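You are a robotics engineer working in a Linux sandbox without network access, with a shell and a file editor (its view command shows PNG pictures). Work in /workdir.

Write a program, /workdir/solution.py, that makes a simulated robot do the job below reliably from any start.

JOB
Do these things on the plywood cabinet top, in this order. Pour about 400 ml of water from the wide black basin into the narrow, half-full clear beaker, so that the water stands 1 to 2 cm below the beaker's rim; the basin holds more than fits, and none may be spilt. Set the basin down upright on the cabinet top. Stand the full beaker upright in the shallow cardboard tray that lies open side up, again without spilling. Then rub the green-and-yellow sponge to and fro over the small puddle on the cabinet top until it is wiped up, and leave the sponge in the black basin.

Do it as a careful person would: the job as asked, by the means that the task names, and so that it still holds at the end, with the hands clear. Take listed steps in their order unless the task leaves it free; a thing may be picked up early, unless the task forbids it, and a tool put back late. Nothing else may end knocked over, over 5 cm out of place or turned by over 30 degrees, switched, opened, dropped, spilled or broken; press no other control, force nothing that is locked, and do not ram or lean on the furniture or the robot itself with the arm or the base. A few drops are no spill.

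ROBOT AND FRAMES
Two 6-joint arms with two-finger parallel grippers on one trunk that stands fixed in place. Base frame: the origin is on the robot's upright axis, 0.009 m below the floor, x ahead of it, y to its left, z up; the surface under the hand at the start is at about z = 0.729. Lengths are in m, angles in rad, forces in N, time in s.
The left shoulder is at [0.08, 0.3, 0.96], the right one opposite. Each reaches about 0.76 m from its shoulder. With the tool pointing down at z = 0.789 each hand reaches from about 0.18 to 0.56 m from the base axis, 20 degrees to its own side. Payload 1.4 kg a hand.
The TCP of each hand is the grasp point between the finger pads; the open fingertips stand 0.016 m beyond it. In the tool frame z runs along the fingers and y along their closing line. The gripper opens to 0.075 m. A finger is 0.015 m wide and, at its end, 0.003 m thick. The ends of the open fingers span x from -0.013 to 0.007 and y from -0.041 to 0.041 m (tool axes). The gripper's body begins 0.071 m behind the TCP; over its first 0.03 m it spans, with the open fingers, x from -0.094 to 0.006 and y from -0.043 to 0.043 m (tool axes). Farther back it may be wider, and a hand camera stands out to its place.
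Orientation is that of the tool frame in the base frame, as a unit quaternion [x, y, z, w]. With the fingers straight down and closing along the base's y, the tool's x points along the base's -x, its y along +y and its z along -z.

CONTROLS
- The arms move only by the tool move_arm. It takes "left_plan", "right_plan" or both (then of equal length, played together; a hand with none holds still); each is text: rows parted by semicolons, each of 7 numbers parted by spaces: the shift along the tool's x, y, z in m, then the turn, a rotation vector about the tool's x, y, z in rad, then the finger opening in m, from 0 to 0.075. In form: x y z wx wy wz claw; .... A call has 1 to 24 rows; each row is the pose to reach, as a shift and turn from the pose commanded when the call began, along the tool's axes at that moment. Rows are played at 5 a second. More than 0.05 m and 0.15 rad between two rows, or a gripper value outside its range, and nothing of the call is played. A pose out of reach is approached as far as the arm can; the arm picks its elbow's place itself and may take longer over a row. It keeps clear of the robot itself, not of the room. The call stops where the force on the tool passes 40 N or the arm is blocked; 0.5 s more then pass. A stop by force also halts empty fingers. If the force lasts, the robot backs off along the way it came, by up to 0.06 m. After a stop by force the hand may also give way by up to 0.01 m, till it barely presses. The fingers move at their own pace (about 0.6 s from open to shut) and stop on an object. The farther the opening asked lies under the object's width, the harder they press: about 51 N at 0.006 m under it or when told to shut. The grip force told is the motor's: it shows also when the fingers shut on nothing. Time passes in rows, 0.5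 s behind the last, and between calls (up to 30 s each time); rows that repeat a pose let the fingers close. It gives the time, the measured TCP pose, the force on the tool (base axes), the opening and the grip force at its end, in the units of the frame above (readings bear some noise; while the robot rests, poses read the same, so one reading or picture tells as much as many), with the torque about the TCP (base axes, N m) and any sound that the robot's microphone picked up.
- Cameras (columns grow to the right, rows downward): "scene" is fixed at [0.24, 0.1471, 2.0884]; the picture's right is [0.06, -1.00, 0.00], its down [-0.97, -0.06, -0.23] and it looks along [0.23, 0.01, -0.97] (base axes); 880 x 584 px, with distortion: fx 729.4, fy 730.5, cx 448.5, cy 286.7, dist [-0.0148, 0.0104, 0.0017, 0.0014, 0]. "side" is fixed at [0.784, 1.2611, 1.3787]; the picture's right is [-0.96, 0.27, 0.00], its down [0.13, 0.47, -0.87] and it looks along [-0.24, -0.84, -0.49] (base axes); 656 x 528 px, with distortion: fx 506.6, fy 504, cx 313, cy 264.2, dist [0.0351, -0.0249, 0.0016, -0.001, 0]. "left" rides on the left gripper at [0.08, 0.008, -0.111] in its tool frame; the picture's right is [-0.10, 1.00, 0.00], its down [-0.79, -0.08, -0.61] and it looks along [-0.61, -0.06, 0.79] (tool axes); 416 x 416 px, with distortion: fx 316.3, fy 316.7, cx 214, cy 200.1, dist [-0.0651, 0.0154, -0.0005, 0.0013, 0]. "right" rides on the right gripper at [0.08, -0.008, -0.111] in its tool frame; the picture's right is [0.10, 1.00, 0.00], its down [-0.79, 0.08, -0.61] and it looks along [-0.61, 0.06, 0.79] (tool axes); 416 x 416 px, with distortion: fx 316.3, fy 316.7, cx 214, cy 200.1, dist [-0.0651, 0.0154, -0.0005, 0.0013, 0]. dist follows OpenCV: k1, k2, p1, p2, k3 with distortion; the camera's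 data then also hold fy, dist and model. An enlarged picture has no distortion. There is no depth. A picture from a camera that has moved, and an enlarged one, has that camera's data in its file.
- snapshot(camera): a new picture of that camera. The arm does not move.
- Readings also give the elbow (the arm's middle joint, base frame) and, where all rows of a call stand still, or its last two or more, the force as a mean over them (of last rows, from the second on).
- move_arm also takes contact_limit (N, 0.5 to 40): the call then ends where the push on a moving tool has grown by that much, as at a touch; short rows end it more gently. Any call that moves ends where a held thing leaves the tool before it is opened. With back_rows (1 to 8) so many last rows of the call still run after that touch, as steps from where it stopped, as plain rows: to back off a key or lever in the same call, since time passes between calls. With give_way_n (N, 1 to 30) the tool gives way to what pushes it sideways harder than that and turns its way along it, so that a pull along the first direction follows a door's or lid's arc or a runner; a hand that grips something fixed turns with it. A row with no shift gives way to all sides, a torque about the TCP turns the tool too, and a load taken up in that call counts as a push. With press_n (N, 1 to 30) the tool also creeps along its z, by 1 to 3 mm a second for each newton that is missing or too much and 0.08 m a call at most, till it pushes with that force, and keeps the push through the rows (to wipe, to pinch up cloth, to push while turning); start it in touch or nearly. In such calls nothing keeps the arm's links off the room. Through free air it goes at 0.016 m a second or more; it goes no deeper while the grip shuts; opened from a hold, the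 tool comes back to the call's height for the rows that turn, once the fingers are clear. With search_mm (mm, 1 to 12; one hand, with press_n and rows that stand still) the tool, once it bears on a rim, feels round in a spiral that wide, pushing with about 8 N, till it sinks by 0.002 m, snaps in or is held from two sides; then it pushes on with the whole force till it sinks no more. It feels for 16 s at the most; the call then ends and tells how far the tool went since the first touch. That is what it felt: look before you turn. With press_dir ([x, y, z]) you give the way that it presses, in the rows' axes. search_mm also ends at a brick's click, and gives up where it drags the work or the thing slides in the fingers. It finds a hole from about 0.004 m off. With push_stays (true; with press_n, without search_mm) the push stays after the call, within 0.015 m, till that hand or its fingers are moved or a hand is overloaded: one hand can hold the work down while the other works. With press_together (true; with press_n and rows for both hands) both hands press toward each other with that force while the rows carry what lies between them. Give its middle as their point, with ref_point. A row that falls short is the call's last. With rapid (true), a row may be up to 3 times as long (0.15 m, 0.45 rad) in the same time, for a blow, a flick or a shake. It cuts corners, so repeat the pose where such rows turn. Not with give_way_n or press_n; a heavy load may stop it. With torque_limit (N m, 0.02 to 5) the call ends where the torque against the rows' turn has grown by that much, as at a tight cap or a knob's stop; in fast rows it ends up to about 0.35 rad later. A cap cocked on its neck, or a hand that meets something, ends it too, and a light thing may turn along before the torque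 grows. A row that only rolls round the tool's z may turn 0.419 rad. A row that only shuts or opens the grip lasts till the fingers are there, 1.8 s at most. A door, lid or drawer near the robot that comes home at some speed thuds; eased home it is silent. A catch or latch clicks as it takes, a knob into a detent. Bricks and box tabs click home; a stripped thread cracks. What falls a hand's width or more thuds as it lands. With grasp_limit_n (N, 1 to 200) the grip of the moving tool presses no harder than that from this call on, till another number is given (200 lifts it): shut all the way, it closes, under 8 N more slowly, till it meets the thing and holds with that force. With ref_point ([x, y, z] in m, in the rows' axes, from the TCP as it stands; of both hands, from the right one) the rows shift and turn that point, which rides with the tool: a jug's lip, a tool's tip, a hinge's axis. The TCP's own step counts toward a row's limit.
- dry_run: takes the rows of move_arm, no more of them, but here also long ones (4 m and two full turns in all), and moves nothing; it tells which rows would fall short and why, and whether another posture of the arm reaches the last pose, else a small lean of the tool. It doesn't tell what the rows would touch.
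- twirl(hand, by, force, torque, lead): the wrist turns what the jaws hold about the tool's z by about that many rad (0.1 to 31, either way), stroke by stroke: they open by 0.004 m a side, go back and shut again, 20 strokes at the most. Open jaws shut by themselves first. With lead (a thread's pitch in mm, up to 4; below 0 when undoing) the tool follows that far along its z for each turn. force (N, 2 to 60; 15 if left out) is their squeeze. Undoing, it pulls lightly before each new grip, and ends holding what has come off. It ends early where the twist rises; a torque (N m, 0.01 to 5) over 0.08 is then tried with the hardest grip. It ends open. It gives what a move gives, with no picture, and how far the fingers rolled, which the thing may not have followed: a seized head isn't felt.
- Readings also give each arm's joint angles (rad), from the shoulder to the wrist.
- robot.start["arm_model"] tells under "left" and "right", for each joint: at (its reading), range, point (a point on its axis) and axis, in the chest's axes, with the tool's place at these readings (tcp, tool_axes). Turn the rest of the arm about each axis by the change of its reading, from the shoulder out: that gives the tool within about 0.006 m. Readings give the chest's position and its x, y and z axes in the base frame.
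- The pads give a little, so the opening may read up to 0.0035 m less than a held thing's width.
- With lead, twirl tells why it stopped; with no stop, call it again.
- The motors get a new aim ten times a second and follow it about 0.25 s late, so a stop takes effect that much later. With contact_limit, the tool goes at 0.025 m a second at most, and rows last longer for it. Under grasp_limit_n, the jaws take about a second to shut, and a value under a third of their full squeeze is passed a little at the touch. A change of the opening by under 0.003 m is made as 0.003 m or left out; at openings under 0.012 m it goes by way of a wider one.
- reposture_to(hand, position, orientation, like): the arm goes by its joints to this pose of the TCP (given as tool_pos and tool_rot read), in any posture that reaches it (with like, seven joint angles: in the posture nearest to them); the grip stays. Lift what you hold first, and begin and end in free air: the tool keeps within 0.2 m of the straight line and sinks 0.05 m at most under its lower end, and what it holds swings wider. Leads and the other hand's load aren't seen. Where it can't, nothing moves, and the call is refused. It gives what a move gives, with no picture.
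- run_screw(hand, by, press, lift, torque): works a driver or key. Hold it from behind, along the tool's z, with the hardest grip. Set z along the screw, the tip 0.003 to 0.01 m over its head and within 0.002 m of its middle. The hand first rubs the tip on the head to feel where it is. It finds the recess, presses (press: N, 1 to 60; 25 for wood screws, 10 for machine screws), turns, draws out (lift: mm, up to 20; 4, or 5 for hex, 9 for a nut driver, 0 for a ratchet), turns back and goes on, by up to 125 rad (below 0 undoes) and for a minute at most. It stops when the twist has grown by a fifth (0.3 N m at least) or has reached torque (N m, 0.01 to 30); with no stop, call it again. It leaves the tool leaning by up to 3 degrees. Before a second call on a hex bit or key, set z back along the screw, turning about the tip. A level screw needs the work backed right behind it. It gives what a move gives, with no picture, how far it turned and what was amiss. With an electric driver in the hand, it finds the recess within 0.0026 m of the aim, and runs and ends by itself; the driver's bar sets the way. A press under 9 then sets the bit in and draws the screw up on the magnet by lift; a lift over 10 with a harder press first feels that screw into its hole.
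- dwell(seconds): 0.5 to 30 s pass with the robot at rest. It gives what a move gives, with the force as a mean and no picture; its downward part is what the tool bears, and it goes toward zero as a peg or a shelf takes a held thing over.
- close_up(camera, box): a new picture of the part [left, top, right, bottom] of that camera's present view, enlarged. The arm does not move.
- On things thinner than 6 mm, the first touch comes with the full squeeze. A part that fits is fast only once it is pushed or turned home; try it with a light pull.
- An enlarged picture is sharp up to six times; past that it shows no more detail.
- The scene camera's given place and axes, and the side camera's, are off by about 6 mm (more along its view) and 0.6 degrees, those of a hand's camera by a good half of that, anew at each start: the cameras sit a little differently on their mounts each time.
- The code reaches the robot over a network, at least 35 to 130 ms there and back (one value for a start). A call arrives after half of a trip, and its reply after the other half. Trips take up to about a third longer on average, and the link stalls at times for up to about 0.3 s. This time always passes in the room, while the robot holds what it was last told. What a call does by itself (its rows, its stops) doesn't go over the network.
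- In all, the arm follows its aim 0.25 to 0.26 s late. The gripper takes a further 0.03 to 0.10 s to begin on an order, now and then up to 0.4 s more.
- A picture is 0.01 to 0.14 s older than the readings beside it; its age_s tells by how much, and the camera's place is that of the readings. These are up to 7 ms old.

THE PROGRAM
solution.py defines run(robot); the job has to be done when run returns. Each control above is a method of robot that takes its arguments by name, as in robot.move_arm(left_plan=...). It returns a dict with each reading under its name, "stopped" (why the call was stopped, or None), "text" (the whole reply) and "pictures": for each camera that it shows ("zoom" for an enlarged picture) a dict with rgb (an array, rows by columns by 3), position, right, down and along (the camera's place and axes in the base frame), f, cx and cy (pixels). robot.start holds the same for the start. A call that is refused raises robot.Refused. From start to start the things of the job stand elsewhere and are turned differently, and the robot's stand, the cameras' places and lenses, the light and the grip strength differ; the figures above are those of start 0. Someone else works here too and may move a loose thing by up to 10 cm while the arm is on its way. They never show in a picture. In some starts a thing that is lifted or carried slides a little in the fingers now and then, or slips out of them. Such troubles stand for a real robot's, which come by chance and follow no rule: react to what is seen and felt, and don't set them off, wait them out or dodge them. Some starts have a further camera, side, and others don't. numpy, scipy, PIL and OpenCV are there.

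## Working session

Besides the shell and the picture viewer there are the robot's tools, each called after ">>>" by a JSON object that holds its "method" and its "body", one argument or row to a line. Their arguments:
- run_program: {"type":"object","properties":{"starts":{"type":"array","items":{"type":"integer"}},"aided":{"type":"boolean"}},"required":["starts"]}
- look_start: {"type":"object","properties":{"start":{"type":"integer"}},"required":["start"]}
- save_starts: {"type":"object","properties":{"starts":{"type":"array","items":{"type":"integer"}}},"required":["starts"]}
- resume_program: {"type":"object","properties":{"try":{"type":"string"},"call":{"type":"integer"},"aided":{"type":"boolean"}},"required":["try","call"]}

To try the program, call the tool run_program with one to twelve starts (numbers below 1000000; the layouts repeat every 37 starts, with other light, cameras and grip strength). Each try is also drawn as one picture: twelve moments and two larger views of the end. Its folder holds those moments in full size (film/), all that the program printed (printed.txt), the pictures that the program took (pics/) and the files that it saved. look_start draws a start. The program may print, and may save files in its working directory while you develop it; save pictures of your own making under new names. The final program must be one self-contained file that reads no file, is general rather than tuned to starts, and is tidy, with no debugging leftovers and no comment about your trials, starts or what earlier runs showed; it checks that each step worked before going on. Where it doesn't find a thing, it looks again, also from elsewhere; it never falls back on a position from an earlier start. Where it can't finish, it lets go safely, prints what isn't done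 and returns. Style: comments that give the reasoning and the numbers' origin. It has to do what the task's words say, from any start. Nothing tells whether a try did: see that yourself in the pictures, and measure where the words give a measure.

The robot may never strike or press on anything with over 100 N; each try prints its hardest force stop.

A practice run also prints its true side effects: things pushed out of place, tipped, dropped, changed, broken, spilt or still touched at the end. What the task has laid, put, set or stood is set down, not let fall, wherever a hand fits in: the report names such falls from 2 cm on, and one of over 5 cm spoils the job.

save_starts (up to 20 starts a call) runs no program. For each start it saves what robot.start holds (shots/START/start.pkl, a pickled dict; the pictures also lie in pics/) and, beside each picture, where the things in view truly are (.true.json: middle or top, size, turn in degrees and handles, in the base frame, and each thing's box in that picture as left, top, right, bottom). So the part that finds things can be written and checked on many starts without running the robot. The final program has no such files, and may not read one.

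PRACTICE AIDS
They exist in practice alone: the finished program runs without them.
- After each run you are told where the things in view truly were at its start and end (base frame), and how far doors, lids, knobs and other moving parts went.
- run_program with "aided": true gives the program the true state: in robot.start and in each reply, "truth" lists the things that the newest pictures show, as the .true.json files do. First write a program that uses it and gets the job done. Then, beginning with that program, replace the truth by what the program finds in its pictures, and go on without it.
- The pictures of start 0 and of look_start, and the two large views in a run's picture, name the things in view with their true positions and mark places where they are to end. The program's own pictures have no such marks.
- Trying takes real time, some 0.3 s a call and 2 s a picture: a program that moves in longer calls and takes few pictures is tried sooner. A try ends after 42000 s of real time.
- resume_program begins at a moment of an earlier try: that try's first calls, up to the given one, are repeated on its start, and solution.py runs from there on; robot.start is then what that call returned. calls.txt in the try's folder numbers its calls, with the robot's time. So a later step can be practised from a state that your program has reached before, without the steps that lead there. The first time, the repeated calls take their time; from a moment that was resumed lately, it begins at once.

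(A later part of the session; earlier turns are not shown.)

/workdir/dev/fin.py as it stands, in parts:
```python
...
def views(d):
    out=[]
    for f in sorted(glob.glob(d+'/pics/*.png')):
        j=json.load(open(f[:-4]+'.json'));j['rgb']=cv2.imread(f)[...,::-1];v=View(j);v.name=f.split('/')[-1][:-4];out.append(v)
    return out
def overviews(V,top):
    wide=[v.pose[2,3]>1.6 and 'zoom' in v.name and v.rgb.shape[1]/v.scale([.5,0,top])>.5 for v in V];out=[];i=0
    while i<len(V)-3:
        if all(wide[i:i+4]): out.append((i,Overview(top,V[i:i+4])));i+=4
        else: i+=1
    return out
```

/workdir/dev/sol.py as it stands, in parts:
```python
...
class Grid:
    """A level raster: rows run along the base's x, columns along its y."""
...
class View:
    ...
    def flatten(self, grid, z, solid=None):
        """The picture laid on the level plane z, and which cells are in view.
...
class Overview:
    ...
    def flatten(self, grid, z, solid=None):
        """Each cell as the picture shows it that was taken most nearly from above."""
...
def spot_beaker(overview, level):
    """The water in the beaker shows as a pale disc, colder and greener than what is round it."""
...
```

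View /tmp/va.png

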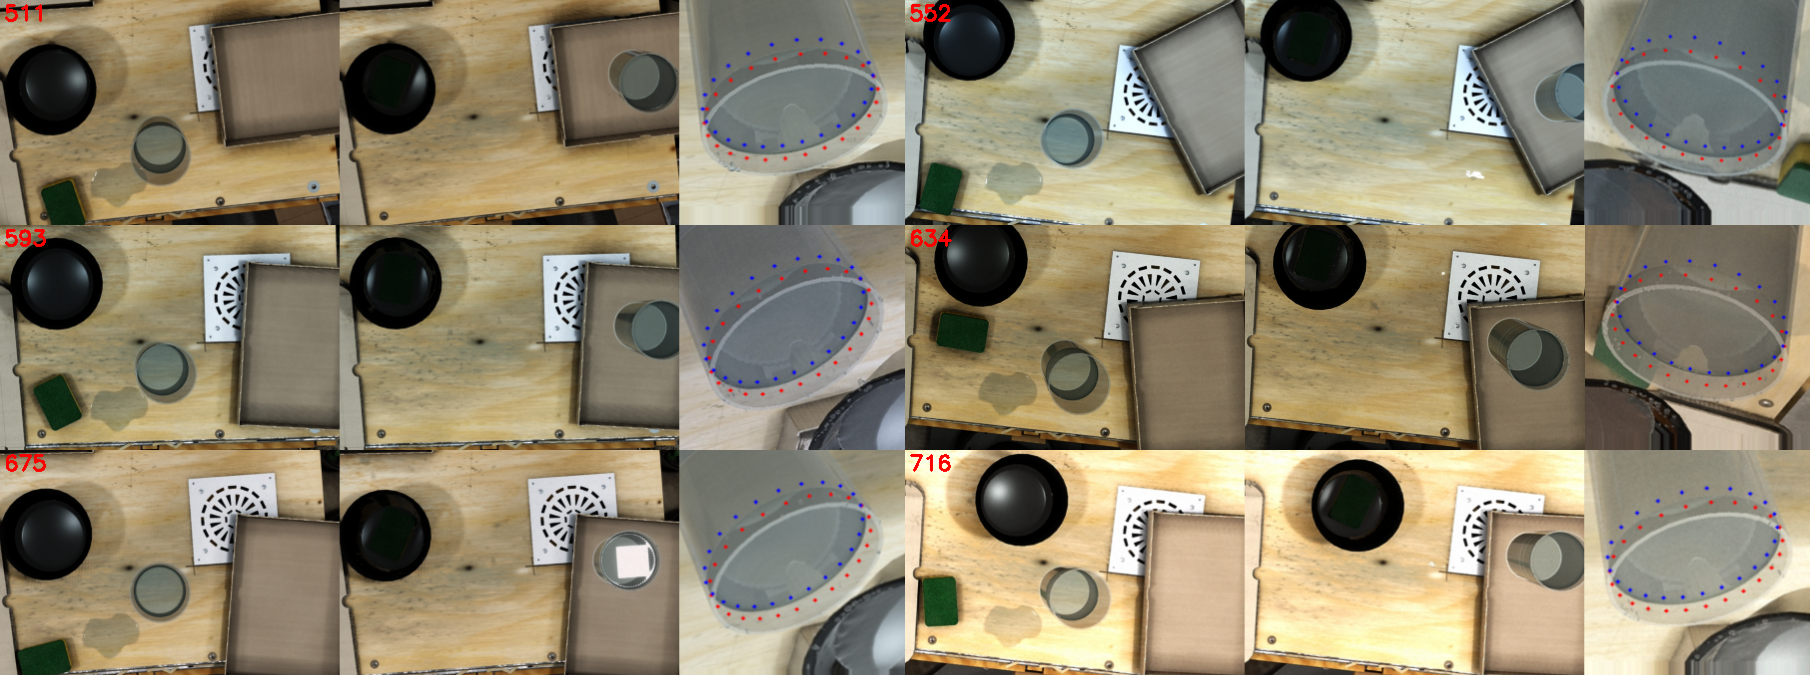

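View /tmp/vb.png

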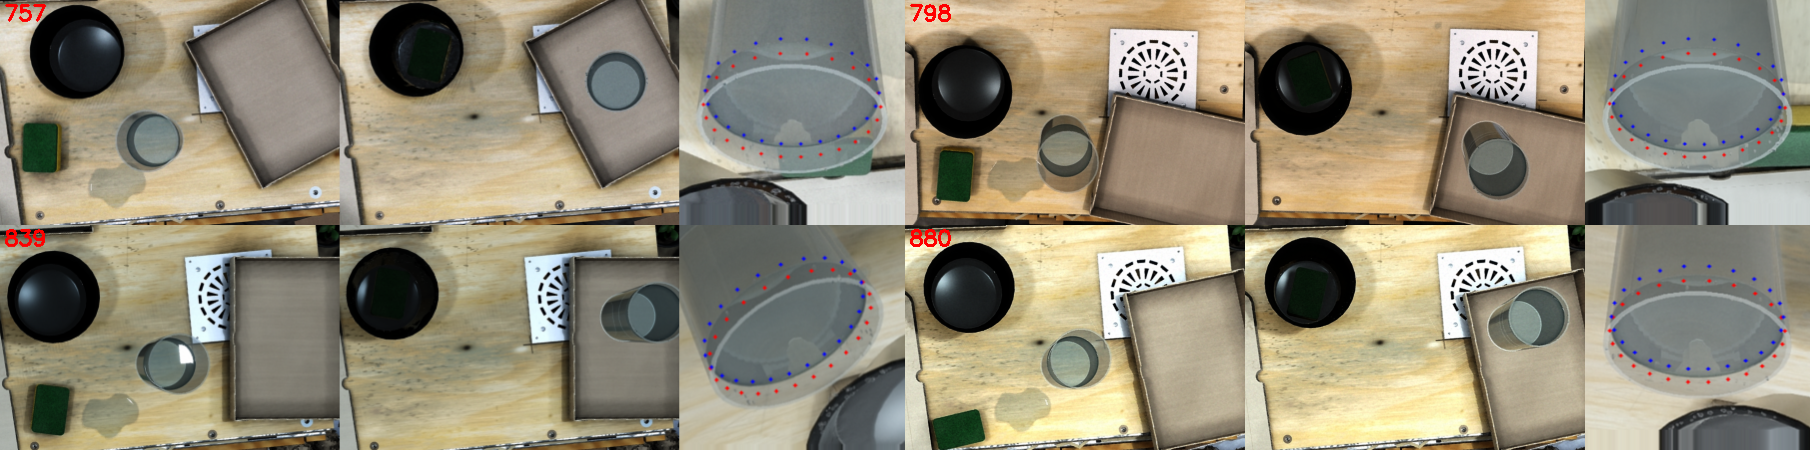

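```bash
cd /workdir/dev; cat fin.py; ls ../runs/028_start552; head -c 900 ../runs/028_start552/calls.txt; echo; for d in ../runs/02[89]_* ../runs/03[01]_* ../runs/027_start429; do echo $d $(wc -l < $d/calls.txt) $(grep -ciE "left the|slip|thud|leaves" $d/calls.txt); done
cat > spots.py <<'E'
from fin import *
rows=[]
for d in sorted(glob.glob('../runs/02[89]_*')+glob.glob('../runs/03[01]_*')):
    s=d.split('start')[1]
    V=views(d);O=overviews(V,.72);a,z=O[1][1],O[-1][1];b=spot_beaker(a,.07)[0]
    print(s,len(O),[o[0] for o in O])
    if s not in ('552','634','716','798'): continue
    g=Grid(b+[-.14,-.22],b+[.28,.12],.001)
    row=np.hstack([np.uint8(255*(o.flatten(g,.72)[0]/255)**2)[::-1,::-1,::-1] for o in (a,z)]).copy()
    cv2.putText(row,s,(4,20),0,.7,(0,0,255),2);rows.append(row)
h=min(r.shape[0] for r in rows);w=min(r.shape[1] for r in rows);rows=[r[:h,:w] for r in rows]
cv2.imwrite('/tmp/s.png',np.vstack([np.hstack(rows[:2]),np.hstack(rows[2:])]))
E
python3 spots.py
```

```text
# overviews of a run of the final build, from its pictures alone (scene camera as told)
import glob,json,sys,sol
from sol import *
sol.DBG=lambda *a:0
def views(d):
    out=[]
    for f in sorted(glob.glob(d+'/pics/*.png')):
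        j=json.load(open(f[:-4]+'.json'));j['rgb']=cv2.imread(f)[...,::-1];v=View(j);v.name=f.split('/')[-1][:-4];out.append(v)
    return out
def overviews(V,top):
    wide=[v.pose[2,3]>1.6 and 'zoom' in v.name and v.rgb.shape[1]/v.scale([.5,0,top])>.5 for v in V];out=[];i=0
    while i<len(V)-3:
        if all(wide[i:i+4]): out.append((i,Overview(top,V[i:i+4])));i+=4
        else: i+=1
    return out
calls.txt
film
film.png
pics
printed.txt
solution.py
1 1.4 s move_arm
2 3.8 s move_arm
3 5.1 s move_arm
4 7.5 s move_arm
5 7.5 s close_up
6 7.6 s close_up
7 7.7 s close_up
8 7.8 s close_up
9 11.0 s move_arm
10 11.0 s snapshot
11 13.4 s move_arm
12 13.6 s snapshot
13 16.5 s move_arm
14 16.6 s snapshot
15 22.0 s move_arm
16 23.9 s move_arm
17 24.0 s snapshot
18 26.8 s move_arm
19 26.8 s snapshot
20 28.6 s move_arm
21 32.2 s move_arm
22 37.5 s move_arm
23 37.5 s snapshot
24 39.9 s move_arm
25 40.0 s snapshot
26 43.0 s move_arm
27 43.0 s snapshot
28 48.4 s move_arm
29 50.4 s move_arm
30 50.4 s snapshot
31 53.3 s move_arm
32 53.4 s snapshot
33 55.1 s move_arm
34 58.7 s move_arm
35 61.6 s close_up
36 61.7 s close_up
37 61.8 s close_up
38 61.9 s close_up
39 62.2 s close_up
40 62.5 s close_up
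41 66.8 s move_arm
42 70.0 s move_arm
43 73.0 s move_arm
44 75.9 s move_arm
45 76.7 s move_arm
46 76.8 s close_up
47 79.4 s move_arm
48 80.2 s move_arm
49 81
../runs/028_start511 196 0
../runs/028_start552 198 0
../runs/029_start593 196 0
../runs/029_start634 191 0
../runs/029_start675 194 0
../runs/029_start716 202 0
../runs/030_start757 188 0
../runs/030_start798 196 0
../runs/031_start839 199 0
../runs/031_start880 193 0
../runs/027_start429 305 0
511 8 [4, 18, 46, 54, 58, 64, 71, 78]
552 8 [4, 18, 42, 50, 54, 60, 67, 74]
593 8 [4, 18, 46, 54, 58, 64, 71, 78]
634 8 [4, 18, 42, 50, 54, 60, 67, 74]
675 8 [4, 18, 44, 52, 56, 62, 69, 76]
716 8 [4, 18, 50, 58, 62, 68, 75, 82]
757 8 [4, 18, 40, 48, 52, 58, 65, 72]
798 8 [4, 18, 46, 54, 58, 64, 71, 78]
839 8 [4, 18, 48, 56, 60, 66, 73, 80]
880 8 [4, 18, 44, 52, 56, 62, 69, 76]
```

View /tmp/s.png

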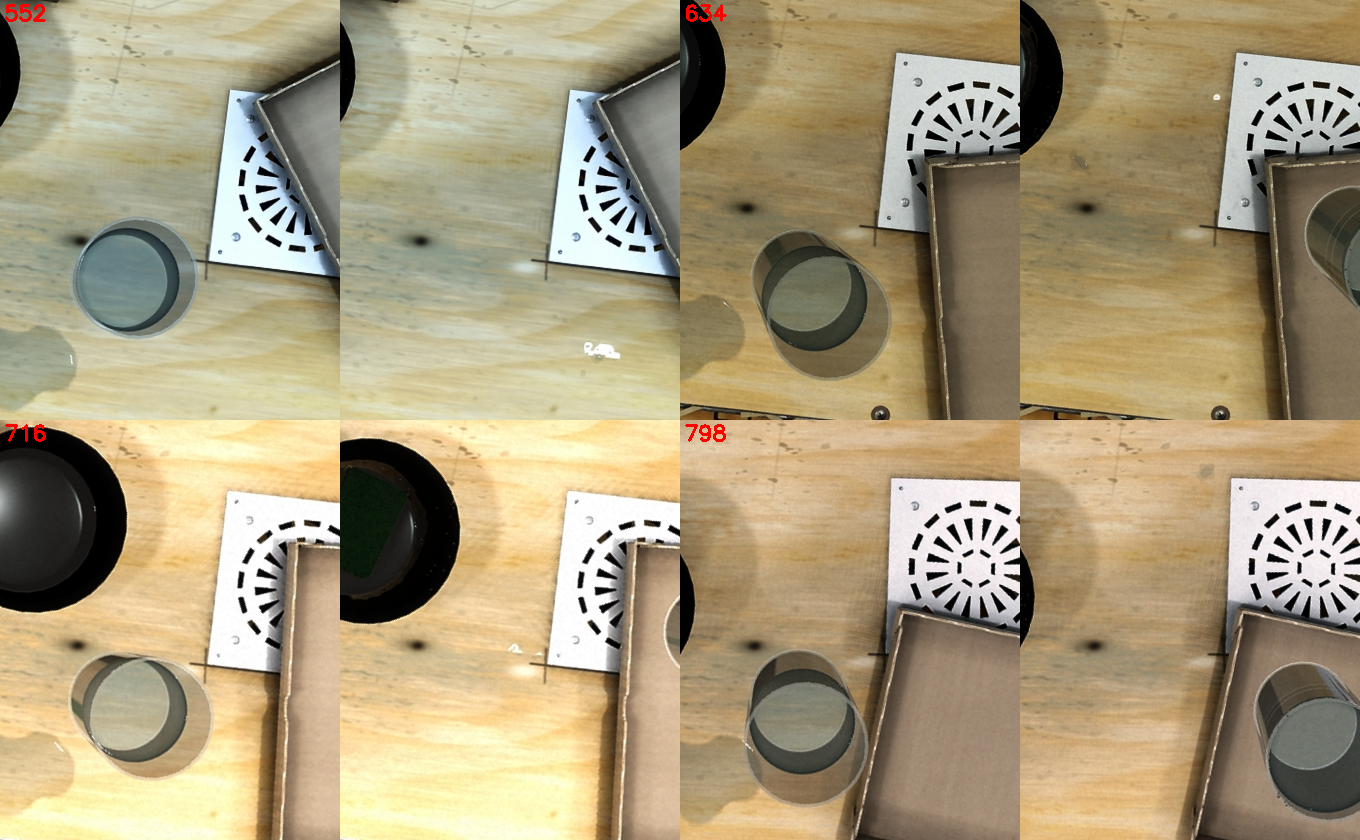

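```bash
cd /workdir; for d in runs/02[89]_* runs/03[01]_*; do cmp -s solution.py $d/solution.py && echo -n "same " || echo -n "DIFFERS:$d "; done; echo; grep -nE "^(import|from) " solution.py; echo '-- leftovers:'; grep -niE "\bopen\(|imread|imwrite|np\.(load|save)|pickle|truth|DBG|TODO|time\.sleep|start [0-9]+|earlier run|\btrials?\b" solution.py; echo '-- prints:'; grep -n "print(" solution.py; python3 -m py_compile solution.py && echo compiles; sed -n 1,30p solution.py; tail -60 solution.py
```

```text
same same same same same same same same same same 
9:import itertools
10:import operator
12:import cv2
13:import numpy as np
14:from scipy import ndimage
15:from scipy.optimize import least_squares
16:from scipy.spatial.transform import Rotation
-- leftovers:
-- prints:
1121:                print(f"Trouble in putting the {self.vessel.name} back: {trouble}.")
1501:            print(f"The beaker seems to have lost {1000 * lost:.0f} ml.")
1713:            print(f"Trouble in {words}: {trouble}.")
1735:        print(f"Not done: {', '.join(job.not_done)}.")
1737:        print(f"All steps are done; the water stands {1000 * below_rim:.0f} mm below the rim.")
compiles
"""Fill the beaker from the basin, stand it in the tray, wipe up the puddle, stow the sponge.

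The arms and cameras are first calibrated on the grain of the plywood. The left hand then pinches
the basin's wall and pours in measured dips, while the right hand's camera reads the water line.
The right hand carries the beaker, and the left wipes till the puddle no longer shows.

Poses are 4 x 4 matrices in the base frame; lengths are in m, angles in rad, volumes in litres.
"""
import itertools
import operator

import cv2
import numpy as np
from scipy import ndimage
from scipy.optimize import least_squares
from scipy.spatial.transform import Rotation

UP = np.array([0.0, 0.0, 1.0])
HALF_TURN = np.diag([-1.0, -1.0, 1.0, 1.0])
DEG = np.pi / 180
inv = np.linalg.inv
norm = np.linalg.norm
RATING = operator.itemgetter(0)


class Trouble(Exception):
    """A step can't be finished; the text says why."""


class DeadEnd(Trouble):
            hold.put_back()
        if self.sponge_grip is not None:
            if left.read("grip_force") > 3:
                left.move(raised(left.aim, max(self.rig.top + 0.18 - left.aim[2, 3], 0)))
                left.travel(raised(self.sponge @ self.sponge_grip, 0.15))
                left.move(self.sponge @ self.sponge_grip, step=0.015)
            self.sponge_grip = None
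            left.grip(WIDE_OPEN)

    def clear_hands(self):
        """Open, rise over the vessels' rims, and park."""
        for arm in self.rig.arms.values():
            arm.load = np.zeros(4)
            arm.relax()
            arm.grip(max(arm.claw, PINCH_OPEN))
            arm.move(raised(arm.aim, max(self.rig.top + 0.18 - arm.aim[2, 3], 0)), step=0.02)
        self.rig.park()


def run(robot):
    job = Job(robot)
    steps = [(job.calibrate, "measuring the arms and cameras"),
             (job.pour, "pouring the water"),
             (job.set_basin_down, "setting the basin down"),
             (job.stand_beaker, "standing the beaker in the tray"),
             (job.wipe, "wiping up the puddle"),
             (job.stow_sponge, "leaving the sponge in the basin")]

    def attempt(step, words):
        """Returns what went wrong, or None."""
        try:
            step()
            return None
        # The last three come of a picture that shows nothing to work on.
        except (Trouble, robot.Refused, ValueError, IndexError, cv2.error) as trouble:
            print(f"Trouble in {words}: {trouble}.")
            return trouble

    def get_done(step, words):
        for _ in range(TRIES):
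            trouble = attempt(step, words)
            if trouble is None:
                return True
            attempt(job.put_back, "putting back what is held")
            attempt(job.clear_hands, "getting the hands clear")
            if isinstance(trouble, DeadEnd):
                break
        return False

    for done, step in enumerate(steps):
        if not get_done(*step):
            job.not_done += [words for _, words in steps[done:]]
            break
    below_rim = BEAKER.height - job.level
    if not 0.01 <= below_rim <= 0.02:
        job.not_done.append("bringing the water to 1 to 2 cm below the rim")
    if job.not_done:
        print(f"Not done: {', '.join(job.not_done)}.")
    else:
        print(f"All steps are done; the water stands {1000 * below_rim:.0f} mm below the rim.")
```

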